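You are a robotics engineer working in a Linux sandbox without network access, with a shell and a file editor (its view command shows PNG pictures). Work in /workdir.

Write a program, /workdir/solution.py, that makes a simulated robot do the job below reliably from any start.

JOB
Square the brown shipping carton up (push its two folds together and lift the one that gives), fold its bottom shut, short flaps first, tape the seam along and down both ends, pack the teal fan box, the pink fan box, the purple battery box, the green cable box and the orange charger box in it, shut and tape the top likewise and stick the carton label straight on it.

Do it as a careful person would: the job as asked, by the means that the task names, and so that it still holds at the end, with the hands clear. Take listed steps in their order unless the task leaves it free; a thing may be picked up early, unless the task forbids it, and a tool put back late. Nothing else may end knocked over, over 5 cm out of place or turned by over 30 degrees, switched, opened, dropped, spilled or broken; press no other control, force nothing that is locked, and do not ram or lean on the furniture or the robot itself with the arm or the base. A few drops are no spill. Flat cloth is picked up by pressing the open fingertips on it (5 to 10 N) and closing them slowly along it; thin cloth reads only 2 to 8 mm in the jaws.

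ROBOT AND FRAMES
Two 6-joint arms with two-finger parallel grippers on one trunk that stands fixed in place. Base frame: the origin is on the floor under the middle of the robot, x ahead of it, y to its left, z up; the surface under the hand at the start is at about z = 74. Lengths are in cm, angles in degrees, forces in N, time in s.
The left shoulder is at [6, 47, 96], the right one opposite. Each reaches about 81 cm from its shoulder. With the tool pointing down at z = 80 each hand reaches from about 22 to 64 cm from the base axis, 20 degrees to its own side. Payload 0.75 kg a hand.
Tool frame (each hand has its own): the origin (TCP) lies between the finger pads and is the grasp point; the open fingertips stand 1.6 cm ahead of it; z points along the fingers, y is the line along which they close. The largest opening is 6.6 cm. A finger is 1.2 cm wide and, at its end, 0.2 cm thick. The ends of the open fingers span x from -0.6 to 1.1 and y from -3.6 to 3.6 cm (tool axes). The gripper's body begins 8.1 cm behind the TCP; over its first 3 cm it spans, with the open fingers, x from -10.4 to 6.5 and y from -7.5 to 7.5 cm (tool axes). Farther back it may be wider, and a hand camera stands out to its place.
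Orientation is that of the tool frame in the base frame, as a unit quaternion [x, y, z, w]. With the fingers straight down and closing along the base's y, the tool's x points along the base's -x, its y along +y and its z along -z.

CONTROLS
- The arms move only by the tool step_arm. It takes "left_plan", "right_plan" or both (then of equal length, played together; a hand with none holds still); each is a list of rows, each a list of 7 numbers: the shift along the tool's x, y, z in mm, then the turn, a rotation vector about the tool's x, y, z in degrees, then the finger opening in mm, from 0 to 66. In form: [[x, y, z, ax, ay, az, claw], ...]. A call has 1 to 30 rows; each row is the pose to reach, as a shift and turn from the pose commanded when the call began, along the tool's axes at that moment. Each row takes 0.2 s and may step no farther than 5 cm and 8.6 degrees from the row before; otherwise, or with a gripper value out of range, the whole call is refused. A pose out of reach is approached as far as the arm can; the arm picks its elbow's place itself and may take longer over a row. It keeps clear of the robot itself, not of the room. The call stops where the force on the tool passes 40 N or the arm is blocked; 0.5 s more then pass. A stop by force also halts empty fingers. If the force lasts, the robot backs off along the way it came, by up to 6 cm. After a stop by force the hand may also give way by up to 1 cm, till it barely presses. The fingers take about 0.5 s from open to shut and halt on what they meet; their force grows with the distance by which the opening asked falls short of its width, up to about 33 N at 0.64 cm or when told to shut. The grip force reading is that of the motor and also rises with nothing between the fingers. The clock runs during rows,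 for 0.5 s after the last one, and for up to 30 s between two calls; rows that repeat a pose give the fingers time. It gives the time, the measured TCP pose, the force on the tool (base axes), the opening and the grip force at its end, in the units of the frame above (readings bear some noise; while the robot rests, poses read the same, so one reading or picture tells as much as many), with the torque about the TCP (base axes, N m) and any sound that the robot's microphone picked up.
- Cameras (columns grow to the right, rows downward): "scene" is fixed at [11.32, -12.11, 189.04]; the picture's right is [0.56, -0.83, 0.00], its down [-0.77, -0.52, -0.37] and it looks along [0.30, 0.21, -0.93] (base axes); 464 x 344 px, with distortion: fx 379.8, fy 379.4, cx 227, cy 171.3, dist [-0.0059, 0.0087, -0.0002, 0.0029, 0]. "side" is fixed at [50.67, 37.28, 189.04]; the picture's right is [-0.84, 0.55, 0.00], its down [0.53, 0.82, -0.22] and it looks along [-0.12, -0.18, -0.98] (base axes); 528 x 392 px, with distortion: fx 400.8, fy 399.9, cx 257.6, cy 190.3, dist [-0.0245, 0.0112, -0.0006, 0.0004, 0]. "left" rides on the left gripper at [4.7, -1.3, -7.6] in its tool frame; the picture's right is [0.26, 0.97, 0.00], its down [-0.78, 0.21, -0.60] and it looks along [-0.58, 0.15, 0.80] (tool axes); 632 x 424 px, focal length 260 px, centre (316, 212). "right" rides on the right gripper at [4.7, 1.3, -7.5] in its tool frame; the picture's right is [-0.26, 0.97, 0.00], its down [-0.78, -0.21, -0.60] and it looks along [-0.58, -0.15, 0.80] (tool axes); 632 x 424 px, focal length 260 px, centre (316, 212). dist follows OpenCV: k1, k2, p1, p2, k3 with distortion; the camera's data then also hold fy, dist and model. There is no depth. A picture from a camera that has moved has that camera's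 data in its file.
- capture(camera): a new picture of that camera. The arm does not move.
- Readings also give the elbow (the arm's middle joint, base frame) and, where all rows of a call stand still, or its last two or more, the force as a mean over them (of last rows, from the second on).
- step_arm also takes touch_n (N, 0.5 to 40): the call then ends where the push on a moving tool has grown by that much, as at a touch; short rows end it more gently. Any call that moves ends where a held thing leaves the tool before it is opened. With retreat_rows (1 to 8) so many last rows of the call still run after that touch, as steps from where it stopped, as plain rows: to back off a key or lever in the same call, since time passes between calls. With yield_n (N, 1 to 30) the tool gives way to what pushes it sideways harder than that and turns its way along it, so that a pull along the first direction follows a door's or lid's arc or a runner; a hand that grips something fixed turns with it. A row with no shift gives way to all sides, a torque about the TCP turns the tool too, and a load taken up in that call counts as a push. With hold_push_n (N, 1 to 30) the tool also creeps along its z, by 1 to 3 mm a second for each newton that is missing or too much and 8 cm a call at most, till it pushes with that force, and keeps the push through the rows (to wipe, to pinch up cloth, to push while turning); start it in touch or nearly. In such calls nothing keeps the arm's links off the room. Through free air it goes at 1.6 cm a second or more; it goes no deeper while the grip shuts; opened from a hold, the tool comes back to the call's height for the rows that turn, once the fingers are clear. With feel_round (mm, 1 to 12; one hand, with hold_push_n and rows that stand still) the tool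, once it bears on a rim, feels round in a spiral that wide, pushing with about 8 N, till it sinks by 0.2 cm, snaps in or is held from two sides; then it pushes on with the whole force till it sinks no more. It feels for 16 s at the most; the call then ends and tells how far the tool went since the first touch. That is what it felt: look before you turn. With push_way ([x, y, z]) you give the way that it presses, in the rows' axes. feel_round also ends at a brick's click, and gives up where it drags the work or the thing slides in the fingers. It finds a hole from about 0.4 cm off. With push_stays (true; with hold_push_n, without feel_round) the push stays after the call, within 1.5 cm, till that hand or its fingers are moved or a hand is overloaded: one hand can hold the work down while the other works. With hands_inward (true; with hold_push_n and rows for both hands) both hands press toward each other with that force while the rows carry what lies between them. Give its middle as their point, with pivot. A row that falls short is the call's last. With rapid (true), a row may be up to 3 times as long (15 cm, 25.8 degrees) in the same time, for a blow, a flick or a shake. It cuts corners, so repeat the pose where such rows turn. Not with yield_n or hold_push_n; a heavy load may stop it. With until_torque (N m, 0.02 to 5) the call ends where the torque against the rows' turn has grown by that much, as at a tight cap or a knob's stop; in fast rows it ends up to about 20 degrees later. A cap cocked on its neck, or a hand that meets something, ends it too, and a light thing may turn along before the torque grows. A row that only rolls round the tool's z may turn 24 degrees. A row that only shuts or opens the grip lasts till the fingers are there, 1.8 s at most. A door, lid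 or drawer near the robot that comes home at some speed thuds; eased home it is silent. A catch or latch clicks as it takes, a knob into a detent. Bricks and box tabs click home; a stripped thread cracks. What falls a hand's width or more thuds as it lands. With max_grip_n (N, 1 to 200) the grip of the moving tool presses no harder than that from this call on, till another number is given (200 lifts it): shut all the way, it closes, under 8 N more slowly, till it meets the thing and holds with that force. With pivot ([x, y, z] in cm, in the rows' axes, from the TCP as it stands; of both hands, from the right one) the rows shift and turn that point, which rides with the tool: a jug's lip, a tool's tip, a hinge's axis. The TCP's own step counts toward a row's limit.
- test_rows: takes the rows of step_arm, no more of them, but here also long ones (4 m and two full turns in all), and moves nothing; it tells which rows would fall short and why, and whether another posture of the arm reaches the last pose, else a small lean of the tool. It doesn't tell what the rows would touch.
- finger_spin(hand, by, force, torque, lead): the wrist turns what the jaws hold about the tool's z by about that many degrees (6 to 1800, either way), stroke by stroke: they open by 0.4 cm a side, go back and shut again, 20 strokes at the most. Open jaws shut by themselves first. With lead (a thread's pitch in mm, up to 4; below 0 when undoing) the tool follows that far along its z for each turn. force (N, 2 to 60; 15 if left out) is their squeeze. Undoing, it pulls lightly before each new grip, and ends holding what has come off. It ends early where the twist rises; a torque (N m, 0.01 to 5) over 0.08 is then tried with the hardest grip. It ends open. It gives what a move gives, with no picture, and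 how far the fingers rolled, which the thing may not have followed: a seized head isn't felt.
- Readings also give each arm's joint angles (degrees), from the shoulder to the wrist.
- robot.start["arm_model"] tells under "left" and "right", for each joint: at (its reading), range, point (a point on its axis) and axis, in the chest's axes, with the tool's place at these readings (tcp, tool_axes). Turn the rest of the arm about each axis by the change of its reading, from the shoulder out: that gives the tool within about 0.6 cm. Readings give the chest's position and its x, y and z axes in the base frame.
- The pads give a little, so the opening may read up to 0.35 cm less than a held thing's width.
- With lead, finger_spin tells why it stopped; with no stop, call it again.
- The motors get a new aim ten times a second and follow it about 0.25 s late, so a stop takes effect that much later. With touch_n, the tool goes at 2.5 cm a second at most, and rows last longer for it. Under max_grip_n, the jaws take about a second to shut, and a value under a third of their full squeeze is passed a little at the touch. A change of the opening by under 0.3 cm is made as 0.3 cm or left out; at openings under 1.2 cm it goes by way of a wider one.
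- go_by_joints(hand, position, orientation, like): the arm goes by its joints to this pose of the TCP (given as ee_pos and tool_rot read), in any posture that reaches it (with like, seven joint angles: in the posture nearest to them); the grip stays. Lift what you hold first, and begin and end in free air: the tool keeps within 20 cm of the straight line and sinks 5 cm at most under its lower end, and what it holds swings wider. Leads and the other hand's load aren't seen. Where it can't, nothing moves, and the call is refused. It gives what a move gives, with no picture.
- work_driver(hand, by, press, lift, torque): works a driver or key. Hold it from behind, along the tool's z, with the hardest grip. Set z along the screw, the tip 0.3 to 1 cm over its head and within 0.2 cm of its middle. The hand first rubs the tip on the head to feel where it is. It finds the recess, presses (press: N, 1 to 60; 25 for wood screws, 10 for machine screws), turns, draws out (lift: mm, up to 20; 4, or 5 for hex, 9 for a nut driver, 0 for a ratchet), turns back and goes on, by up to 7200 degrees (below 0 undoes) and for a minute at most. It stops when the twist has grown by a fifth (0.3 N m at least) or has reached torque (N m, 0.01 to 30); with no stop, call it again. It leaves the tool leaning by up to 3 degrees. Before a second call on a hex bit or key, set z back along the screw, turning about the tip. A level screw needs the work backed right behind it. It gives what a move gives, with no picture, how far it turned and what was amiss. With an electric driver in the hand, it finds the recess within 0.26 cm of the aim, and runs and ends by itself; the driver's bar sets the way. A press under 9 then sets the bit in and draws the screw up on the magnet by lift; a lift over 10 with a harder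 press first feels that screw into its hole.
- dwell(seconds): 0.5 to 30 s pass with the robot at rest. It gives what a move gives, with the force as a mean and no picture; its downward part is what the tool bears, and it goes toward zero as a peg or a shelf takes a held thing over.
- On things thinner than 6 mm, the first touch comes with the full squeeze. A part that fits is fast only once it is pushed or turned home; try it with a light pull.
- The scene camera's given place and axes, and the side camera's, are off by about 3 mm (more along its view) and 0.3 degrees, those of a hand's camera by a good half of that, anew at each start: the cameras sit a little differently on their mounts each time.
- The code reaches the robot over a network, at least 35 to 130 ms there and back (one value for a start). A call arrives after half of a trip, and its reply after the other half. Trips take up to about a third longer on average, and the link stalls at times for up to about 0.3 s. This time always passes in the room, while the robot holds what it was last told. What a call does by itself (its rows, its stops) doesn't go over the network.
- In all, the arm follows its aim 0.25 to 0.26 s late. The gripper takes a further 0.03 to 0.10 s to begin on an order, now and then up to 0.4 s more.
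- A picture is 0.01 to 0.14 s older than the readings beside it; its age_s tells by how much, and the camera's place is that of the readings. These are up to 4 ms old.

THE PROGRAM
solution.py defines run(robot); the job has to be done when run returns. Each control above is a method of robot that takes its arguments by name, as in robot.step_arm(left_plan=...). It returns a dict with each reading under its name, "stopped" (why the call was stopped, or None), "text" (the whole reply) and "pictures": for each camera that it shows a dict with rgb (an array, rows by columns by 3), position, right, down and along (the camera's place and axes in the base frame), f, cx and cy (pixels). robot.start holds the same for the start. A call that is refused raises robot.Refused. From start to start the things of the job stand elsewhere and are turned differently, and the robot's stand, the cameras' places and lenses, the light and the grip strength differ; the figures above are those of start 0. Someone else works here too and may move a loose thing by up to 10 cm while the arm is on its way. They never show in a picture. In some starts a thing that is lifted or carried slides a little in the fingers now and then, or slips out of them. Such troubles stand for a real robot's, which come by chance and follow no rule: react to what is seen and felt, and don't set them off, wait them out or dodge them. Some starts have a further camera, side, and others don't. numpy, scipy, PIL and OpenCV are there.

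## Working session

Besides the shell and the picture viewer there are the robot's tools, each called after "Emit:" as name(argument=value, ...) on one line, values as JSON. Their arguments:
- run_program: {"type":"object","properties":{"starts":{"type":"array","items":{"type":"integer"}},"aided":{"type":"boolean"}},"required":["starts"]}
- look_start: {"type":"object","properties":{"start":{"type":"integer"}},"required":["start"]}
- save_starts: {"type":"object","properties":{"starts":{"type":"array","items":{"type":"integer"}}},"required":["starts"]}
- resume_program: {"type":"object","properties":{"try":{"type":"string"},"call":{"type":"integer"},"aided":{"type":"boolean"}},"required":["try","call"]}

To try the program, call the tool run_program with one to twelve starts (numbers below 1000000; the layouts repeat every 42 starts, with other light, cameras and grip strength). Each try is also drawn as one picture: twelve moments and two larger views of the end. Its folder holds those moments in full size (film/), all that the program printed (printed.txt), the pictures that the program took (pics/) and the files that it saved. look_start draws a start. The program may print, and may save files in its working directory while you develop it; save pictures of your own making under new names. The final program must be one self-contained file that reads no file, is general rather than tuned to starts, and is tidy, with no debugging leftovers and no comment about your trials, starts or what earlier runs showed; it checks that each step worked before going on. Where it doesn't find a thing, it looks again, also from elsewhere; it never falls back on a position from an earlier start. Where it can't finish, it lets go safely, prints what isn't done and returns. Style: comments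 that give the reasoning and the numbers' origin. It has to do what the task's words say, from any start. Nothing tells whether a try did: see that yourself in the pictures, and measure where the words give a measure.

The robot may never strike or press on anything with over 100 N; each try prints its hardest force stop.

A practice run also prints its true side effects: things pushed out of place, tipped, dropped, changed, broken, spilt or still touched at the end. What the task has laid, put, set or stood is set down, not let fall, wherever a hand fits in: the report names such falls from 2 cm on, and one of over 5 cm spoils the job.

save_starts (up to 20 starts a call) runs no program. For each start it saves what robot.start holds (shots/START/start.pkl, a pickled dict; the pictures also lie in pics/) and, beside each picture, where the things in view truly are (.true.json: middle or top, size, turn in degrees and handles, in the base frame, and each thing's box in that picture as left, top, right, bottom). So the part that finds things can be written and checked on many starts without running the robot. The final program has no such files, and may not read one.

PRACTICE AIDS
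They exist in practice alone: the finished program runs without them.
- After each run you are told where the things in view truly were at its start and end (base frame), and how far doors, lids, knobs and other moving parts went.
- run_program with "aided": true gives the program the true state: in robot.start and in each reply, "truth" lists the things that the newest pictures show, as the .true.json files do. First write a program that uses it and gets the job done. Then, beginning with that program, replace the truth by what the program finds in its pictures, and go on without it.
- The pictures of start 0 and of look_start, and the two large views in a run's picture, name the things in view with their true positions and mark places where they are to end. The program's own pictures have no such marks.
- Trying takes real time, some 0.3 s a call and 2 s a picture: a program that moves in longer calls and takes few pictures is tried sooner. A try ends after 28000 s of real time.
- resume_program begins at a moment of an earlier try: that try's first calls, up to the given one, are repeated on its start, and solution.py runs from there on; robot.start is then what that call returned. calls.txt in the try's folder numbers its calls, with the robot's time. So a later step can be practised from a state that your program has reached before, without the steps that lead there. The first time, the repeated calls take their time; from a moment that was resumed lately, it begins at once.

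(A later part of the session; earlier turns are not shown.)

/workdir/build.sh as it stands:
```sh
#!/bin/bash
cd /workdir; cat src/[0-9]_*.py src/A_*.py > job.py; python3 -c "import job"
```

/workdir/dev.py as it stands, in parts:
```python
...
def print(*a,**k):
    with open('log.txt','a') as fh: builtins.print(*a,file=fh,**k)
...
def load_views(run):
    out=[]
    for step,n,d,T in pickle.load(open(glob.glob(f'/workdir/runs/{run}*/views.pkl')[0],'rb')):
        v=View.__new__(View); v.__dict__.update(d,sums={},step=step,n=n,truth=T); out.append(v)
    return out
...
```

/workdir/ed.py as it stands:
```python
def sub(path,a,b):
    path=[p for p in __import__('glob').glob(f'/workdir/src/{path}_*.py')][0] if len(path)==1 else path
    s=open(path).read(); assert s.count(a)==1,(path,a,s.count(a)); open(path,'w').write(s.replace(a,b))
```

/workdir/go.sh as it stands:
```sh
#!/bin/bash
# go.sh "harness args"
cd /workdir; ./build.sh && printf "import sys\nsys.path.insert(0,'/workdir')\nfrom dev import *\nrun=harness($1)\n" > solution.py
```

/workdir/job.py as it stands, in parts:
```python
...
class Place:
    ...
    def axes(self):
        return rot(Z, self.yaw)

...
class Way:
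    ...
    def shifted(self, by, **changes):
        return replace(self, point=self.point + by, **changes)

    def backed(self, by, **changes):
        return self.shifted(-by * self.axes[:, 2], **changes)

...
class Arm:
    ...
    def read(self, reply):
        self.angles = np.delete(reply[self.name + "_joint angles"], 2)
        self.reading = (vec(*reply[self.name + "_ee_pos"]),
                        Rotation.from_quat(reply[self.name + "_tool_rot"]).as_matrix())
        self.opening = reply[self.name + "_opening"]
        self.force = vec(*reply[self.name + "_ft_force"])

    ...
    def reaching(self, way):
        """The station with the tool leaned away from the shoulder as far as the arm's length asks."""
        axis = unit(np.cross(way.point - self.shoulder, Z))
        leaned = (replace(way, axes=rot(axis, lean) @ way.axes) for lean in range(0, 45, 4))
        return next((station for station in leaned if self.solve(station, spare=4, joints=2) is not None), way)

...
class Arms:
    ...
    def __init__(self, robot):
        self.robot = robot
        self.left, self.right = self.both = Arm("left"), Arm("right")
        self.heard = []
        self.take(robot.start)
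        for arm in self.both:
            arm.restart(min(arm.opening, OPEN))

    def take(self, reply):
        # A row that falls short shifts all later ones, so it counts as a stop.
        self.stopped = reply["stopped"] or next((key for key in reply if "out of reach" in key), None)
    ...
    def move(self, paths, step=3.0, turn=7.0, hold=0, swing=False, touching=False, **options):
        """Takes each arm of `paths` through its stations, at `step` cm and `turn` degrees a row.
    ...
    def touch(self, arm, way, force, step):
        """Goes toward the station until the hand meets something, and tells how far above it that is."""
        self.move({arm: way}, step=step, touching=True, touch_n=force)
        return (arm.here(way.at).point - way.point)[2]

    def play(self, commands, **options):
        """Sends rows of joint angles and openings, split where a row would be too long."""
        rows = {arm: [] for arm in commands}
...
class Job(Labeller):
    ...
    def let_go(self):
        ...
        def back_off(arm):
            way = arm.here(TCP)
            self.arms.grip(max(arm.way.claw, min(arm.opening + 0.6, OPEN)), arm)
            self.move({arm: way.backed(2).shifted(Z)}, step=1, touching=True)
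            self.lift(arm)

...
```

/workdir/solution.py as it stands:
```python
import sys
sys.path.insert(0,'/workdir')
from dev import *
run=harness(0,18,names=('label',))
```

```bash
cd /workdir && grep "#18[0-9] \|#15[0-9] " runs/119_start4/all.txt | cut -c1-135; python3 - <<'EOF'
import pickle,dev
from job import *
for k in (6,7,8):
    J=pickle.load(open(f'runs/119_start4/ck{k}.pkl','rb'))
    print(J.left.angles,J.left.aim,J.left.offset,J.left.sag,J.left.command, J.left.way.cocked)
EOF
```

```text
#152 take_gun:1332 R p[27.8 -29.1 76.7] e[0.0 0.1 -0.2] P[0 0 0] F[1 -0 3] o5.56 s[0.0 0.2 0.2 0.3 0.3 -0.5]
#153 take_gun:1333 R p[27.8 -29.1 76.6] e[0.1 0.1 -0.3] P[0 0 0] F[2 1 5] o2.16 s[0.0 0.2 0.2 0.3 0.3 -0.5]
#154 take_gun:1335 R p[36.4 -27.7 94.9] e[-0.2 -0.2 -0.5] P[0 0 0] F[-3 -3 -4] o2.19 s[-0.2 0.5 0.4 1.4 0.3 -1.5]
#155 take_gun:1337 R p[26.2 -29.9 104.6] e[0.4 -0.3 0.2] P[0 0 0] F[-3 -1 -5] o2.16 s[-0.4 0.5 0.1 0.5 0.2 -1.0]
#156 aim_gun:1382 R p[38.9 -16.2 98.4] e[-0.1 -0.3 0.0] P[0 0 0] F[-5 -0 -8] o2.16 s[-0.4 0.6 -0.4 0.2 0.7 -0.2]
#157 aim_gun:1384 R p[37.5 12.2 97.6] e[-0.8 0.1 0.1] P[0 0 0] F[-5 -5 -7] o2.16 s[-0.0 0.3 -0.1 0.4 0.8 0.1]
#180 put_gun:1353 R p[27.4 -29.2 74.9] e[-0.1 -0.0 0.0] P[0 0 0] F[2 1 -1] o5.56 s[-0.1 0.6 -0.1 0.4 0.1 -0.1]
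#181 put_gun:1354 R p[27.5 -29.6 89.1] e[-0.2 -0.4 0.2] P[0 0 0] F[1 1 -3] o5.56 s[-0.3 0.1 0.2 0.5 0.5 -0.5]
#182 tape_right_end:1442 L p[42.0 19.8 102.8] e[0.6 -0.3 2.7] P[0 0 0] F[1 -1 -2] o6.59 s[-0.3 -2.0 -1.9 2.2 0.2 -1.1]
#188 go:1168 L p[32.4 18.8 96.7] e[-0.6 -2.0 1.5] P[0 0 0] F[1 -0 2] o6.59 s[0.3 -2.3 -1.9 4.0 0.2 -0.5] R p[33.8 -13.1 95.2] e[-0.1 -0
#189 go:1168 L p[32.5 17.8 88.8] e[-0.6 -1.9 1.6] P[0 0 0] F[-3 1 2] o6.59 s[1.5 -2.8 -3.1 4.8 1.4 0.7] R p[33.7 -11.9 87.0] e[-0.1 0.2
```

```bash
cd /workdir && python3 - <<'EOF'
from ed import sub
sub('1','''        for arm in self.both:
            arm.read(reply)
''','''        for arm in self.both:
            arm.read(reply)
            if reply["stopped"]:  # it sets the commanded poses of both hands to the measured ones
                arm.sent, arm.command = arm.reading, arm.angles
''')
sub('1','''        self.move({arm: way}, step=step, touching=True, touch_n=force)
''','''        self.move({arm: way}, step=step, touching=True, touch_n=force)
        for other in self.both:
            if other.way.push.any():  # the stop has taken its push off
                self.move({other: other.way})
''')
sub('A','''            self.move({arm: way.backed(2).shifted(Z)}, step=1, touching=True)
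''','''            steeper = rot(Y, 12 * max(way.axes[0, 2], 0)) @ way.axes  # backing level, it would meet the base plate
            self.move({arm: arm.reaching(way.backed(6, axes=steeper).shifted(Z))}, step=1.5, touching=True)
''')
EOF
grep -h "stopped in" runs/*/log.txt | cut -c1-140 | sed -E 's/^ *! [0-9]+ //; s/row [0-9]+/row N/' | cut -c1-110 | sort | uniq -c | sort -rn | head; ./go.sh "0,18,names=('label',)"
```

```text
     10 {'stopped in row N (left hand)': 'the force on the tool passed its limit at 40 N (the readings are from '}
      6 retry the arm was stopped: stopped in row N (left hand): the force on the tool passed its limit at 40 N (the r
      2 {'stopped in row N (left hand)': 'the force on the tool passed its limit at 44 N (the readings are from '}
      1 {'stopped in row N (right hand)': 'the force on the tool passed its limit at 52 N (the readings are from '}
      1 {'stopped in row N (right hand)': 'the force on the tool passed its limit at 47 N (the readings are from '}
      1 {'stopped in row N (right hand)': 'the force on the tool passed its limit at 44 N (the readings are from '}
      1 {'stopped in row N (right hand)': 'the force on the tool passed its limit at 40 N (the readings are from '}
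      1 {'stopped in row N (right hand)': 'the force on the tool changed by as much as was asked; the c'} [('39.4 32.0
      1 {'stopped in row N (right hand)': 'the force on the tool changed by as much as was asked; the c'} [('38.6 16.2
      1 {'stopped in row N (right hand)': 'the force on the tool changed by as much as was asked; the c'} [('37.1 26.0
```

Emit:
run_program(starts=[4,17,28], aided=true)

```text
start 4: the program ran to its end; ended at 777 s after 476 calls; force stops 0; side effects: none; picture: runs/120_start4/film.png
truly, at the start (base frame, cm): brown shipping carton middle [34.0, 14.0, 74.2], turned -90.0 degrees; teal fan box middle [43.0, 33.5, 77.3], turned 0.0 degrees; brown shipping carton inside top [29.5, 14.0, 83.3], turned -90.0 degrees; pink fan box middle [48.8, 48.7, 77.3], turned 158.0 degrees; purple battery box middle [31.7, 55.0, 75.2], turned -158.0 degrees; green cable box middle [22.7, 35.8, 75.2], turned 164.0 degrees; orange charger box middle [22.9, 45.2, 75.7], turned -108.0 degrees; carton label middle [44.5, -39.0, 81.5], turned -90.0 degrees; brown shipping carton back wall middle [34.0, -4.0, 75.2], turned to 178.0 degrees (shut 90.0, open 0.0); brown shipping carton back top flap middle [43.6, -4.0, 75.2], turned to 0.0 degrees (shut 90.0, open 0.0); brown shipping carton right wall middle [34.0, -7.5, 74.5], turned to 2.0 degrees (shut 90.0, open 0.0); brown shipping carton back bottom flap middle [24.4, -4.0, 75.2], turned to 0.0 degrees (shut 90.0, open 0.0); brown shipping carton front top flap middle [43.6, 14.0, 74.2], turned to 0.0 degrees (shut 90.0, open 0.0); brown shipping carton left wall middle [34.0, 17.5, 74.9], turned to 2.0 degrees (shut 90.0, open 0.0); brown shipping carton front bottom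 flap middle [24.4, 14.0, 74.2], turned to 0.0 degrees (shut 90.0, open 0.0); brown shipping carton left top flap middle [43.2, 17.5, 74.9], turned to 0.0 degrees (shut 90.0, open 0.0)
truly, at the end (base frame, cm): brown shipping carton middle [45.3, 3.8, 79.2], turned -92.0 degrees; carton label middle [40.8, 3.8, 84.5], turned -3.0 degrees; brown shipping carton left top flap middle [36.6, 12.0, 83.9], turned to 90.0 degrees (shut 90.0, open 0.0); brown shipping carton right top flap middle [35.6, -4.2, 83.9], turned to 90.0 degrees (shut 90.0, open 0.0); brown shipping carton left wall middle [36.6, 16.5, 79.2], turned to 88.1 degrees (shut 90.0, open 0.0); brown shipping carton right wall middle [35.5, -8.8, 79.2], turned to 88.1 degrees (shut 90.0, open 0.0); red tape gun middle [36.3, -26.0, 76.9], turned 11.0 degrees; brown shipping carton back top flap middle [31.5, 3.8, 84.3], turned to 90.2 degrees (shut 90.0, open 0.0); brown shipping carton front top flap middle [40.7, 4.0, 84.3], turned to 90.2 degrees (shut 90.0, open 0.0); brown shipping carton back wall middle [26.9, 4.0, 79.2], turned to 91.9 degrees (shut 90.0, open 0.0); label feeder middle [47.1, -39.0, 77.7], turned -90.0 degrees
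truly, parts that move: brown shipping carton back wall turns from 90 (shut) to 0 (open) degrees: 178 at the start, 45 to 178 on the way, 91.9 at the end; brown shipping carton back top flap turns from 90 (shut) to 0 (open) degrees: 0 at the start, -1.9 to 90.3 on the way, 90.2 at the end; brown shipping carton right wall turns from 90 (shut) to 0 (open) degrees: 2 at the start, 2 to 135 on the way, 88.1 at the end; brown shipping carton back bottom flap turns from 90 (shut) to 0 (open) degrees: 0 at the start, -1.4 to 90.3 on the way, 90 at the end; brown shipping carton front top flap turns from 90 (shut) to 0 (open) degrees: 0 at the start, -1.5 to 90.3 on the way, 90.2 at the end; brown shipping carton left wall turns from 90 (shut) to 0 (open) degrees: 2 at the start, 2 to 135 on the way, 88.1 at the end; brown shipping carton front bottom flap turns from 90 (shut) to 0 (open) degrees: 0 at the start, 0 to 90.3 on the way, 90.1 at the end; brown shipping carton left top flap turns from 90 (shut) to 0 (open) degrees: 0 at the start, 0 to 105.8 on the way, 90 at the end

start 17: the program ran to its end; ended at 298 s after 195 calls; force stops 1, the hardest at 42 N; side effects: set carton is still touched; picture: runs/120_start17/film.png
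truly, at the start (base frame, cm): brown shipping carton middle [36.2, 12.0, 74.2], turned -94.0 degrees; teal fan box middle [48.9, 31.9, 77.3], turned -179.0 degrees; brown shipping carton inside top [31.7, 12.4, 83.3], turned -94.0 degrees; pink fan box middle [51.9, 47.7, 77.3], turned -61.0 degrees; purple battery box middle [27.9, 32.0, 75.2], turned 135.0 degrees; green cable box middle [25.9, 43.4, 75.2], turned -89.0 degrees; orange charger box middle [37.4, 48.0, 75.7], turned -45.0 degrees; carton label middle [58.7, -40.3, 81.5], turned -97.0 degrees; brown shipping carton back bottom flap middle [25.3, -5.2, 75.2], turned to 0.0 degrees (shut 90.0, open 0.0); brown shipping carton back wall middle [34.9, -5.9, 75.2], turned to 178.0 degrees (shut 90.0, open 0.0); brown shipping carton right bottom flap middle [25.4, -8.8, 74.5], turned to -0.0 degrees (shut 90.0, open 0.0); brown shipping carton front bottom flap middle [26.5, 12.7, 74.2], turned to 0.0 degrees (shut 90.0, open 0.0); brown shipping carton left bottom flap middle [27.2, 16.2, 74.9], turned to 0.0 degrees (shut 90.0, open 0.0); brown shipping carton left wall middle [36.4, 15.5, 74.9], turned to 2.0 degrees (shut 90.0, open 0.0); brown shipping carton back top flap middle [44.5, -6.6, 75.2], turned to 0.0 degrees (shut 90.0, open 0.0); brown shipping carton front top flap middle [45.8, 11.3, 74.2], turned to 0.0 degrees (shut 90.0, open 0.0)
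truly, at the end (base frame, cm): brown shipping carton middle [17.9, 10.4, 87.7], turned -88.0 degrees; teal fan box middle [49.2, 31.9, 77.3], turned -178.0 degrees; brown shipping carton inside top [26.9, 10.7, 92.4], turned -88.0 degrees; pink fan box middle [51.9, 47.7, 77.3], turned -61.0 degrees; purple battery box middle [27.9, 32.0, 75.2], turned 135.0 degrees; green cable box middle [25.9, 43.4, 75.2], turned -89.0 degrees; orange charger box middle [37.4, 48.0, 75.7], turned -45.0 degrees; carton label middle [58.7, -40.3, 81.5], turned -97.0 degrees; brown shipping carton left bottom flap middle [26.7, 19.3, 94.5], turned to 65.9 degrees (shut 90.0, open 0.0); brown shipping carton back bottom flap middle [35.6, 11.1, 97.8], turned to 4.6 degrees (shut 90.0, open 0.0); brown shipping carton left wall middle [26.7, 23.5, 87.9], turned to 90.2 degrees (shut 90.0, open 0.0); brown shipping carton front bottom flap middle [17.9, 10.5, 97.4], turned to 3.4 degrees (shut 90.0, open 0.0); brown shipping carton right bottom flap middle [27.2, 2.2, 94.7], turned to 63.4 degrees (shut 90.0, open 0.0); brown shipping carton back wall middle [36.2, 11.1, 88.2], turned to 89.8 degrees (shut 90.0, open 0.0); brown shipping carton right wall middle [27.5, -1.9, 88.0], turned to 90.2 degrees (shut 90.0, open 0.0); brown shipping carton left top flap middle [26.9, 23.4, 78.7], turned to 0.4 degrees (shut 90.0, open 0.0)
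truly, parts that move: brown shipping carton back bottom flap turns from 90 (shut) to 0 (open) degrees: 0 at the start, -1.4 to 16.9 on the way, 4.6 at the end; brown shipping carton back wall turns from 90 (shut) to 0 (open) degrees: 178 at the start, 45 to 178 on the way, 89.8 at the end; brown shipping carton right bottom flap turns from 90 (shut) to 0 (open) degrees: -0 at the start, -0.6 to 110.6 on the way, 63.4 at the end; brown shipping carton front bottom flap turns from 90 (shut) to 0 (open) degrees: 0 at the start, -10.8 to 90.3 on the way, 3.4 at the end; brown shipping carton left bottom flap turns from 90 (shut) to 0 (open) degrees: 0 at the start, -0.7 to 109.9 on the way, 65.9 at the end; brown shipping carton left wall turns from 90 (shut) to 0 (open) degrees: 2 at the start, 2 to 135 on the way, 90.2 at the end; brown shipping carton back top flap turns from 90 (shut) to 0 (open) degrees: 0 at the start, -2.1 to 8.7 on the way, -0.5 at the end; brown shipping carton front top flap turns from 90 (shut) to 0 (open) degrees: 0 at the start, 0 to 0 on the way, 0 at the end

start 28: the program ran to its end; ended at 418 s after 224 calls; force stops 0; side effects: none; picture: runs/120_start28/film.png
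truly, at the start (base frame, cm): brown shipping carton middle [37.5, 15.8, 74.2], turned -68.0 degrees; teal fan box middle [56.9, 26.0, 77.3], turned -88.0 degrees; brown shipping carton inside top [33.4, 14.2, 83.3], turned -68.0 degrees; pink fan box middle [40.6, 53.0, 77.3], turned -87.0 degrees; purple battery box middle [31.4, 59.1, 75.2], turned -110.0 degrees; green cable box middle [51.5, 56.3, 75.2], turned -64.0 degrees; orange charger box middle [38.7, 39.0, 75.7], turned 169.0 degrees; carton label middle [40.3, -40.8, 81.5], turned -55.0 degrees; brown shipping carton back bottom flap middle [35.2, -4.4, 75.2], turned to 0.0 degrees (shut 90.0, open 0.0); brown shipping carton front bottom flap middle [28.6, 12.3, 74.2], turned to 0.0 degrees (shut 90.0, open 0.0); brown shipping carton right bottom flap middle [36.9, -7.6, 74.5], turned to -0.0 degrees (shut 90.0, open 0.0); brown shipping carton left bottom flap middle [27.6, 15.7, 74.9], turned to 0.0 degrees (shut 90.0, open 0.0); brown shipping carton back wall middle [44.2, -0.9, 75.2], turned to 178.0 degrees (shut 90.0, open 0.0); brown shipping carton left wall middle [36.2, 19.1, 74.9], turned to 2.0 degrees (shut 90.0, open 0.0); brown shipping carton back top flap middle [53.1, 2.7, 75.2], turned to 0.0 degrees (shut 90.0, open 0.0); brown shipping carton front top flap middle [46.5, 19.4, 74.2], turned to 0.0 degrees (shut 90.0, open 0.0)
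truly, at the end (base frame, cm): teal fan box middle [56.9, 26.0, 77.3], turned -88.0 degrees; brown shipping carton inside top [33.7, 13.6, 83.3], turned -84.0 degrees; pink fan box middle [40.6, 53.0, 77.3], turned -87.0 degrees; purple battery box middle [31.4, 59.1, 75.2], turned -110.0 degrees; green cable box middle [51.5, 56.3, 75.2], turned -64.0 degrees; orange charger box middle [38.7, 39.0, 75.7], turned 169.0 degrees; carton label middle [40.3, -40.8, 81.5], turned -55.0 degrees; brown shipping carton left bottom flap middle [28.5, 16.6, 74.9], turned to 0.2 degrees (shut 90.0, open 0.0); brown shipping carton right bottom flap middle [31.2, -8.3, 74.5], turned to -0.1 degrees (shut 90.0, open 0.0); brown shipping carton left wall middle [37.7, 17.6, 74.9], turned to 2.0 degrees (shut 90.0, open 0.0); brown shipping carton back bottom flap middle [30.5, -4.8, 75.2], turned to 0.4 degrees (shut 90.0, open 0.0); brown shipping carton front bottom flap middle [28.5, 13.1, 74.2], turned to 0.0 degrees (shut 90.0, open 0.0); brown shipping carton right wall middle [40.4, -7.3, 74.5], turned to 2.0 degrees (shut 90.0, open 0.0); red tape gun middle [46.3, -28.0, 76.9], turned -14.0 degrees; brown shipping carton back wall middle [40.0, -3.8, 75.2], turned to 178.0 degrees (shut 90.0, open 0.0); label feeder middle [42.4, -39.3, 77.7], turned -55.0 degrees
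truly, parts that move: brown shipping carton back bottom flap turns from 90 (shut) to 0 (open) degrees: 0 at the start, 0 to 0.4 on the way, 0.4 at the end; brown shipping carton front bottom flap turns from 90 (shut) to 0 (open) degrees: 0 at the start, 0 to 0.2 on the way, 0 at the end; brown shipping carton right bottom flap turns from 90 (shut) to 0 (open) degrees: -0 at the start, -0.1 to -0 on the way, -0.1 at the end; brown shipping carton left bottom flap turns from 90 (shut) to 0 (open) degrees: 0 at the start, 0 to 0.4 on the way, 0.2 at the end; brown shipping carton back wall turns from 90 (shut) to 0 (open) degrees: 178 at the start, 178 to 178 on the way, 178 at the end; brown shipping carton left wall turns from 90 (shut) to 0 (open) degrees: 2 at the start, 2 to 2.1 on the way, 2 at the end; brown shipping carton back top flap turns from 90 (shut) to 0 (open) degrees: 0 at the start, 0 to 0.3 on the way, 0.3 at the end; brown shipping carton front top flap turns from 90 (shut) to 0 (open) degrees: 0 at the start, 0 to 0.8 on the way, 0.1 at the end
```

```bash
cd /workdir; cat > lg.sh <<'EOF'
#!/bin/bash
# lg.sh RUN [regex to drop]
for d in /workdir/runs/$1*; do echo "--- $d"; grep -v "'heard': '[rips, na]*'}\|as much as was asked\|^While [^l]\|${2:-^zzz}" $d/log.txt | sed 's/np.float64//g' | sed -E 's/([0-9]\.[0-9][0-9])[0-9]+/\1/g; s/ label\[[^ ]* [^ ]* [^ ]*//; s/ carton\[[^ ]* [^ ]* 81.5[^ ]*//; s/ cpu=[0-9]*//; s/^(== [0-9]+) [^:]*: call/\1/; s/ [blfr][bt]f-?[12]\b//g; s/the force on the tool passed its limit at/F/g; s/\(the readings are from[^)]*\)?//' | cut -c1-${W:-220}; done
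EOF
./lg.sh 120 "^approach\|^strip"
```

```text
--- /workdir/runs/120_start17
== 0 26 t=33 carton 35.5 3.1 -3 | C[36.2 12.0 74.2]-94/0 bw178 lw2 rw2
roomiest [35.5  3.2 -3. ] 0 0.0
level [1. 0.]
FAILED in 1 call 43 Trouble('a hand finds no room beside the flat carton') C[36.2 12.0 74.2]-94/0 bw178 lw2 ['square:1087', 'open_flat:1080', 'prise:1020']
roomiest [35.5  3.6 -3. ] 0 0.0
level [-0. -0.]
tube [36.   3.4 -3.  89.9]
== 1 83 t=128 carton 36.0 3.4 -3 | C[36.3 3.0 74.2]-93/0
== 2 96 t=151 carton 33.9 4.2 -0 | C[25.2 4.1 88.1]-91/90
== 3 109 t=190 carton 33.9 4.2 -0 | C[21.6 3.3 87.8]-82/89 bbf6 fbf53 lbf89 rbf88
aim [-4.   0.   1.9  0.1]
FAILED in 4 call 129 Trouble('the tape gun sits askew in the hand') C[19.8 9.2 88.1]-101/90 bbf17 fbf3 lbf84 rbf87 ['<lambda>:1754', 'first_strip:1454', 'tape_right_end:1439', 'aim_gun:1404']
FAILED in 4 call 163 Trouble('the right hand does not reach [45.  1. 98.]') C[18.6 7.9 88.1]-94/90 bbf4 fbf3 lbf69 ['<lambda>:1754', 'first_strip:1454', 'tape_right_end:1439', 'aim_gun:1387', 'move:298', 'joints:216']
While letting go, the right hand does not reach [ 48.  -0. 104.].
   ! 183 {'stopped in row 23 (right hand)': 'F 42 N (the readings'} [('28.9 27.6 108.3', '0 0 1'), ('38.6 -4.9 97.5', '3 5 2')]
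FAILED in 4 call 187 Trouble('the arm was stopped: stopped in row 23 (right hand): the force on the tool passed C[18.0 10.3 87.8]-88/89 bbf5 lbf66 rbf64 ['<lambda>:1754', 'first_strip:1454', 'tape_right_end:1438', 'take_
While letting go, the right hand does not reach [ 48.   4. 100.].
GAVE UP
--- /workdir/runs/120_start28
== 0 26 t=34 carton 40.2 7.2 23 | C[37.5 15.8 74.2]-68/0 lw2
roomiest [38.2  8.7  0. ] 0 5.2
roomiest [38.3  8.9 -0.5] 0 6.5
level [-0.1 -0.1]
tube [38.4  7.5  5.4  2.4]
tube [ 39.3  -3.3   8.1 179.2]
tube [ 39.3  -3.2   7.8 179.3]
tube [ 39.3  -3.4   7.9 179.1]
FAILED in 1 call 107 Trouble('the carton does not stay square') bw178 lw2 rw2 ['square:1097']
tube [ 39.3  -3.5   7.8 179.1]
tube [ 39.3  -3.4   7.8 179. ]
tube [ 39.3  -3.3   7.8 179.3]
tube [ 39.4  -3.5   7.8 179.1]
tube [ 39.4  -3.6   7.7 179. ]
FAILED in 1 call 162 Trouble('the carton does not stay square') bw178 lw2 rw2 ['square:1097']
tube [ 39.4  -3.7   7.7 178.9]
tube [ 39.4  -3.6   7.7 179.1]
tube [ 39.4  -3.5   7.6 179.1]
tube [ 39.4  -3.6   7.7 179. ]
tube [ 39.4  -3.5   7.7 179.2]
FAILED in 1 call 217 Trouble('the carton does not stay square') bw178 lw2 rw2 ['square:1097']
GAVE UP
--- /workdir/runs/120_start4
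== 0 26 t=34 carton 33.9 4.9 1 | C[34.0 14.0 74.2]-90/0 bw178 lw2 rw2
roomiest [33.9  4.9  0.9] -3 0.0
level [ 0.  -0.2]
tube [34.5  3.1  3.  91.1]
== 1 58 t=98 carton 34.5 3.1 3 | C[34.9 3.0 74.2]-89/0
== 2 71 t=120 carton 34.0 3.9 -0 | C[25.0 3.8 88.1]-90/90
== 3 84 t=158 carton 34.0 3.9 -0 | C[24.4 3.8 88.1]-84/90
aim [ 0.5  0.4 -0.1  0.5]
== 4 123 t=216 carton 33.4 4.6 5 | C[24.5 3.8 88.1]-84/90
== 5 150 t=252 carton 37.0 4.2 1 | C[46.4 4.0 88.1]91/90
aim [1.2 0.5 0.1 0.2]
aim [0.2 0.5 0.1 0.2]
== 6 190 t=315 carton 37.1 4.1 1 | C[46.5 4.0 88.1]91/90
== 7 203 t=336 carton 32.6 3.8 -0 | C[32.9 3.5 74.2]90/0
== 8 216 t=359 carton 38.4 4.0 0 | C[29.5 3.7 79.2]90/90
grip teal Place(x=(42.97), y=(33.55), yaw=(-0.42)) 90 0
== 9 236 t=388 carton 38.5 4.2 1 | C[29.5 3.7 79.2]90/90
grip pink Place(x=(48.63), y=(48.70), yaw=(-21.98)) 90 0
== 10 257 t=418 carton 38.5 4.3 1 | C[29.5 3.7 79.2]90/90
grip purple Place(x=(31.66), y=(55.08), yaw=(22.17)) 82 0
== 11 276 t=445 carton 38.5 4.2 0 | C[29.5 3.7 79.2]90/90
grip green Place(x=(22.61), y=(35.90), yaw=(-16.19)) 89 -7
== 12 296 t=474 carton 38.5 4.2 0 | C[29.5 3.7 79.2]90/90
grip orange Place(x=(22.77), y=(45.14), yaw=(71.13)) 113 7
== 13 317 t=509 carton 38.5 4.2 0 | C[29.4 3.6 79.2]90/90
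== 14 335 t=550 carton 38.4 4.0 0 | C[28.6 3.5 79.2]94/90 btf90 ftf90 ltf90 rtf90
aim [1.1 0.4 0.1 0.5]
aim [-0.1  0.4  0.1  0.5]
== 15 376 t=608 carton 37.6 4.4 4 | C[28.6 3.4 79.2]94/90 btf90 ftf90 ltf90 rtf90
== 16 403 t=647 carton 32.4 4.8 -5 | C[41.7 4.0 79.2]-95/90 btf90 ftf90 ltf90 rtf90
aim [-1.4  0.5  0.1  0.3]
aim [0.1 0.5 0.1 0.3]
== 17 443 t=711 carton 32.4 4.7 -6 | C[41.7 4.0 79.2]-95/90 btf90 ftf90 ltf90 rtf90
label [-0.   0.1 -0.1 29.3] 0.99 93.15
stuck (array([5. , 0.1, 0. ]), (-0.57))
== 18 476 t=776 carton 35.9 4.0 -2 | C[45.3 3.8 79.2]-92/90 btf90 carton[40.8 3.8 84.5]-3/0 ftf90 ltf90 rtf90
```

View /workdir/runs/120_start4/film.png

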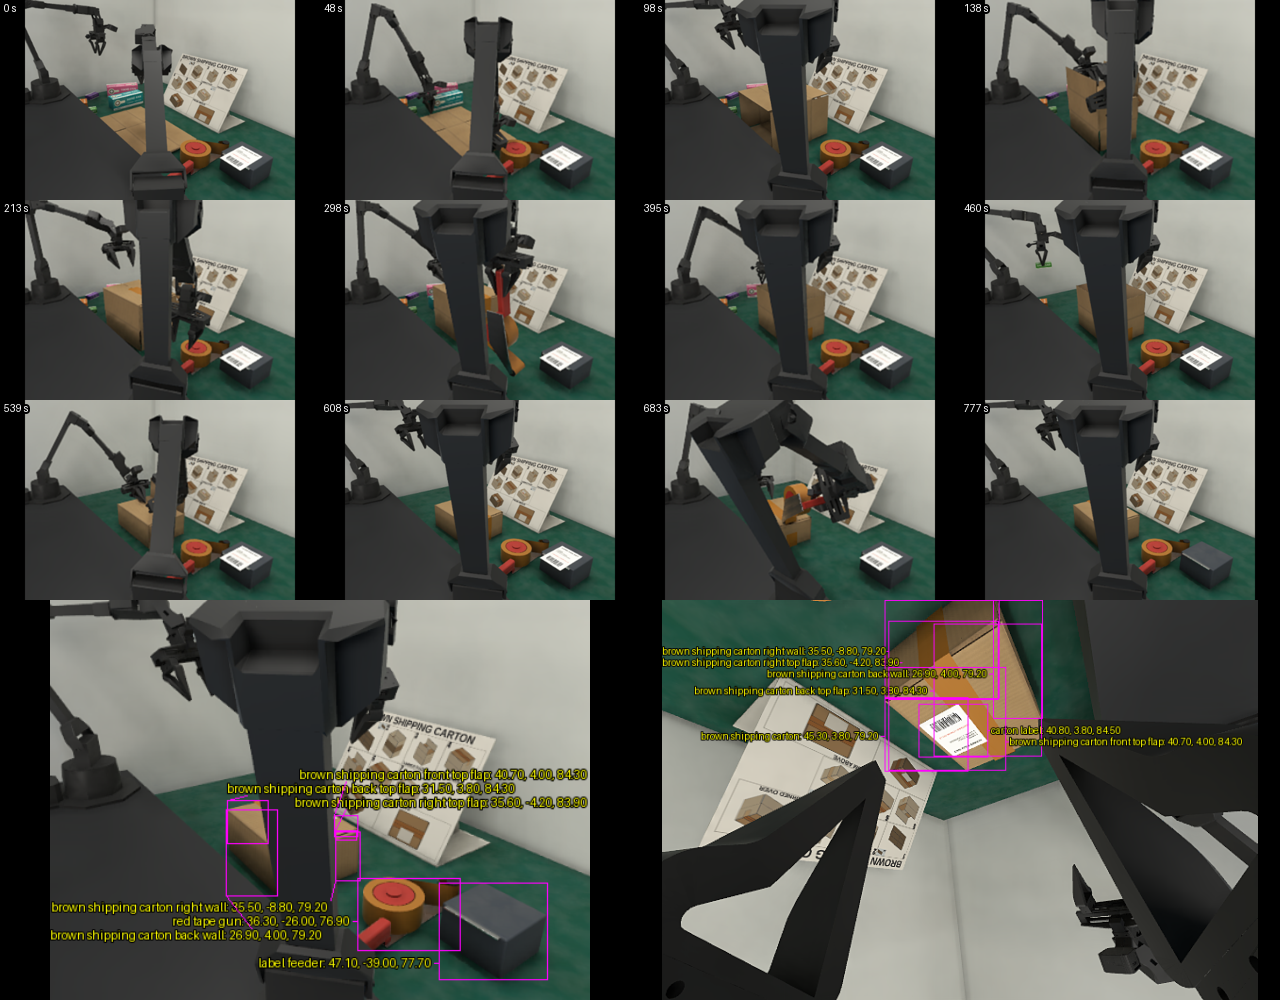

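```bash
cd /workdir && cat > al.sh <<'EOF'
#!/bin/bash
# al.sh RUN from to : moves between these calls, without the sag
awk -v a=$2 -v b=$3 '{n=substr($1,2)+0} n>=a&&n<=b' /workdir/runs/$1*/all.txt | sed -E 's/ s\[[^]]*\]//g; s/ P\[-?0 -?0 -?0\]//g; s/-0\.0/0/g; s/\b0\.0\b/0/g' | cut -c1-${W:-200}
EOF
chmod +x al.sh; ./al.sh 120_start28 38 52; echo; ./al.sh 119_start28 44 49; echo;  ./al.sh 120_start17 31 39; echo; ./al.sh 120_start17 96 109
```

```text
#39 go:1009 L p[38.5 31.7 85.9] e[0 0.1 -0.1] F[2 0 2] o0.00 R p[37.8 -13.5 85.6] e[-0.3 0 -0.5] F[-4 -3 1] o0.00
#40 go:1009 L p[38.6 31.4 75.9] e[0.1 -0.2 -0.1] F[1 -0 2] o0.00 R p[38.1 -13.7 76.1] e[-0.1 -0.2 0] F[-0 -0 2] o0.00
#42 touch:321 L p[38.6 31.7 73.9] e[0 0 0] F[-4 1 6] o0.00
#43 prise:1017 L p[39.2 31.7 74.5] e[0.7 0.1 0.3] F[-1 0 -4] o0.00
#44 touch:321 R p[38.9 -12.8 74.0] e[0.8 0.6 1.0] F[-3 -2 2] o0.00
#45 prise:1017 R p[38.8 -13.0 74.8] e[0.6 0.5 0.5] F[3 4 -3] o0.00
#46 go:1009 L p[37.9 26.8 74.9] e[-0.6 -3.8 1.0] P[-0 -22 -3] F[-3 2 1] o0.00 R p[36.1 -6.9 77.7] e[-2.0 5.5 1.9] P[0 22 0] F[5 5 -2] o0.00
#47 go:1009 L p[38.9 29.6 74.9] e[0.4 -1.0 0.5] P[-0 -6 -1] F[4 -1 -3] o0.00 R p[37.6 -6.0 87.0] e[-0.6 1.5 0.9] P[0 6 0] F[1 0 -3] o0.00
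#48 go:1009 L p[39.6 31.8 74.6] e[1.1 -0.1 0.7] F[1 -1 2] o0.00 R p[38.7 -12.6 79.0] e[0.5 0.7 1.0] F[1 0 2] o0.00
#49 prise:1027 R p[38.5 -13.0 85.7] e[0.4 0.3 0.7] F[0 -0 -3] o0.00
#50 open_up:1038 L p[39.0 31.4 83.2] e[0.5 0 0.3] F[1 0 -3] o0.00 R p[38.4 -12.7 85.3] e[0.3 0.1 0.2] F[-4 -3 1] o6.60
#51 open_up:1038 L p[39.0 31.5 76.4] e[0.5 0.1 0.5] F[1 -0 2] o0.00 R p[38.2 -12.4 78.3] e[0 0.5 0.2] F[1 0 2] o6.60
#52 open_up:1038 L p[38.7 31.4 74.5] e[0.2 0 0.5] F[-3 4 14] o0.00 R p[38.1 -12.9 76.3] e[0 0 0.1] F[1 0 2] o6.60

#44 prise:1012 R p[38.6 -13.1 74.4] e[0.2 0.5 0.3] F[-1 -0 -4] o0.00
#45 go:1004 L p[38.2 30.9 73.9] e[-0.2 0.5 0] P[-0 -22 -3] F[-4 26 6] o0.00 R p[39.4 -12.1 76.2] e[1.0 0.4 0.5] P[0 22 0] F[6 -19 -2] o0.00
#46 go:1004 L p[38.1 30.8 74.0] e[-0.3 0.4 -0.3] P[-0 -6 -1] F[4 4 -5] o0.00 R p[38.7 -7.1 86.9] e[0.3 0.5 1.0] P[0 6 0] F[2 -3 -0] o0.00
#47 go:1004 L p[38.3 31.3 73.9] e[-0.2 -0.4 -0.1] F[4 -4 4] o0.00 R p[38.8 -12.8 79.0] e[0.5 0.6 1.2] F[1 1 2] o0.00
#48 prise:1022 R p[38.5 -13.4 85.1] e[0.1 0.1 0.3] F[0 -1 -3] o0.00
#49 open_up:1033 L p[38.0 31.5 82.6] e[-0.4 0.3 -0.3] F[-0 0 -3] o0.00 R p[38.5 -12.8 85.6] e[0.1 0.2 0.6] F[-3 -3 2] o6.60

#31 go:1009 L p[36.6 25.8 85.8] e[-0.1 0 -0.2] F[-1 0 2] o0.00 R p[34.2 -19.4 85.5] e[0 -0.2 -0.5] F[-2 -2 0] o0.00
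#32 go:1009 L p[37.1 25.7 76.0] e[0.4 -0.1 0] F[1 -0 2] o0.00 R p[34.6 -19.0 76.2] e[0.3 0.3 0.2] F[1 1 2] o0.00
#36 touch:321 L p[36.9 25.8 75.0] e[0 0 0] F[-1 -0 -1] o0.00
#37 prise:1017 L p[37.1 25.6 76.1] e[0.4 -0.2 0.8] F[-1 0 -3] o0.00
#38 touch:321 R p[34.8 -18.7 74.1] e[0 0 0] F[-2 -2 4] o0.00
#39 prise:1017 R p[34.8 -18.6 74.9] e[0.5 0.6 0.5] F[2 2 -3] o0.00

#97 crease_short_flaps:1249 L p[33.9 20.5 105.2] e[-0.1 0.2 -0.5] F[-2 2 -1] o0.00 R p[33.5 -11.9 105.1] e[-0.3 0 -0.6] F[-3 -2 -2] o0.00
#98 crease_short_flaps:1250 L p[34.2 9.9 91.8] e[0.3 -0.5 0.4] F[0 -1 5] o0.00 R p[34.3 -1.9 92.2] e[0.5 0 0.8] F[2 2 5] o0.00
#100 crease_short_flaps:1253 L p[33.8 12.2 98.4] e[-0.1 -0.1 -0.3] F[0 -1 -3] o0.00 R p[33.8 -3.7 98.4] e[0 0.1 -0.3] F[-0 0 -2] o0.00
#101 fold_long_flaps:1277 L p[38.0 12.4 102.4] e[0.1 -0.1 0.3] F[1 1 2] o0.00 R p[29.7 -11.6 103.5] e[0.4 -0.3 0.4] F[3 3 -0] o6.59
#102 fold_long_flaps:1278 L p[37.9 12.6 98.2] e[0 0 0.2] F[0 -1 2] o0.00 R p[28.9 -6.4 97.2] e[-0.4 -0.1 -0.3] F[-2 -3 0] o6.59
#103 fold_long_flaps:1280 L p[38.3 12.5 92.5] e[0.4 0 0.5] P[0 0 -14] F[2 -1 26] o0.00 R p[29.4 -4.7 92.7] e[0.1 0 0.7] P[0 0 -12] F[-1 -0 20] o6.59
#104 fold_long_flaps:1283 R p[30.1 -4.4 92.7] e[-0.7 0.3 0] P[0 0 -12] F[-2 3 14] o4.43
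#105 fold_long_flaps:1287 R p[30.9 -2.3 94.4] e[-0.4 0.2 0.4] P[0 -0 -3] F[-3 -3 7] o5.83
#106 fold_long_flaps:1289 R p[31.4 -2.5 94.0] e[0.1 0 0.5] P[0 -0 -12] F[-2 -3 17] o0.00
#107 fold_long_flaps:1291 L p[45.7 11.0 99.6] e[-0.1 -0.1 -0.4] F[-5 2 -1] o6.59
#108 fold_long_flaps:1293 L p[38.4 11.9 94.9] e[1.3 0.8 1.5] P[-0 0 -12] F[-2 7 30] o6.59
#109 fold_long_flaps:1296 R p[31.0 -8.9 101.8] e[-0.2 0 0] F[4 4 -1] o0.00
```

```bash
cd /workdir && ./al.sh 119_start17 74 86 | cut -c1-170; ls runs/120_start17/film runs/120_start17/pics | head -30; python3 - <<'EOF'
import dev
from PIL import Image
V=[v for v in dev.load_views('120_start17') if 92<=v.n<=114]
print([(v.n,v.rgb.shape) for v in V])
W=Image.new('RGB',(1500,670))
for i,v in enumerate(V[:6]): W.paste(Image.fromarray(v.rgb).resize((500,335)),(i%3*500,i//3*335))
W.save('tmp/a.png')
EOF
```

```text
#74 crease_short_flaps:1244 L p[34.4 20.1 105.3] e[0 -0.1 -0.4] F[-3 1 -2] o0.00 R p[34.0 -12.1 105.7] e[0.2 -0.2 0] F[-4 -2 -2] o0.00
#75 crease_short_flaps:1245 L p[34.4 10.4 91.9] e[0.1 0.1 0.5] F[0 -2 5] o0.00 R p[34.1 -1.9 91.8] e[0.1 0.1 0.4] F[1 3 5] o0.00
#77 crease_short_flaps:1248 L p[34.2 12.5 98.5] e[-0.1 0.3 -0.2] F[0 0 -2] o0.00 R p[33.9 -4.0 97.9] e[-0.1 -0.1 -0.8] F[-0 1 -3] o0.00
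#78 fold_long_flaps:1272 L p[38.4 12.2 102.0] e[0.1 -0.3 0] F[-0 -1 2] o0.00 R p[29.4 -11.2 103.8] e[0.1 0.1 0.8] F[2 2 1] o6.56
#79 fold_long_flaps:1273 L p[38.4 12.5 98.2] e[0.1 0 0.2] F[1 -0 2] o0.00 R p[29.1 -6.6 97.4] e[-0.4 -0.4 -0.2] F[-3 -2 0] o6.56
#80 fold_long_flaps:1275 L p[38.5 12.4 92.6] e[0.2 -0.1 0.7] P[0 0 -14] F[2 -3 25] o0.00 R p[29.7 -4.4 92.6] e[0.3 0.3 0.6] P[0 0 -12] F[-1 -2 21] o6.53
#81 fold_long_flaps:1278 R p[30.7 -4.1 92.9] e[-0.2 0.6 0.2] P[0 0 -12] F[0 5 17] o4.56
#82 fold_long_flaps:1282 R p[31.7 -2.2 94.3] e[0.2 0.3 0.2] P[0 -0 -3] F[-3 -2 6] o5.81
#83 fold_long_flaps:1284 R p[31.5 -2.3 94.1] e[0.2 0.1 0.7] P[0 -0 -12] F[-3 -3 18] o0.00
#84 fold_long_flaps:1286 L p[45.9 10.9 99.5] e[-0.3 0 -0.4] F[-5 3 -2] o6.59
#85 fold_long_flaps:1288 L p[37.6 11.3 94.0] e[0.2 0.2 0.6] P[-0 0 -12] F[-1 2 20] o6.59
#86 fold_long_flaps:1291 R p[31.6 -8.6 101.8] e[0.3 0.2 0] F[4 5 -0] o0.00
runs/120_start17/film:
00_0s.png
01_26s.png
02_45s.png
03_61s.png
04_79s.png
05_106s.png
06_128s.png
07_151s.png
08_191s.png
09_223s.png
10_258s.png
11_298s.png

runs/120_start17/pics:
000_left.json
000_left.png
000_right.json
000_right.png
000_scene.json
000_scene.png
000_side.json
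000_side.png
005_left.json
005_left.png
006_right.json
006_right.png
008_left.json
008_left.png
009_right.json
[(94, (344, 464, 3)), (94, (392, 528, 3)), (95, (424, 632, 3)), (96, (424, 632, 3)), (112, (344, 464, 3)), (112, (392, 528, 3)), (113, (424, 632, 3))]
```

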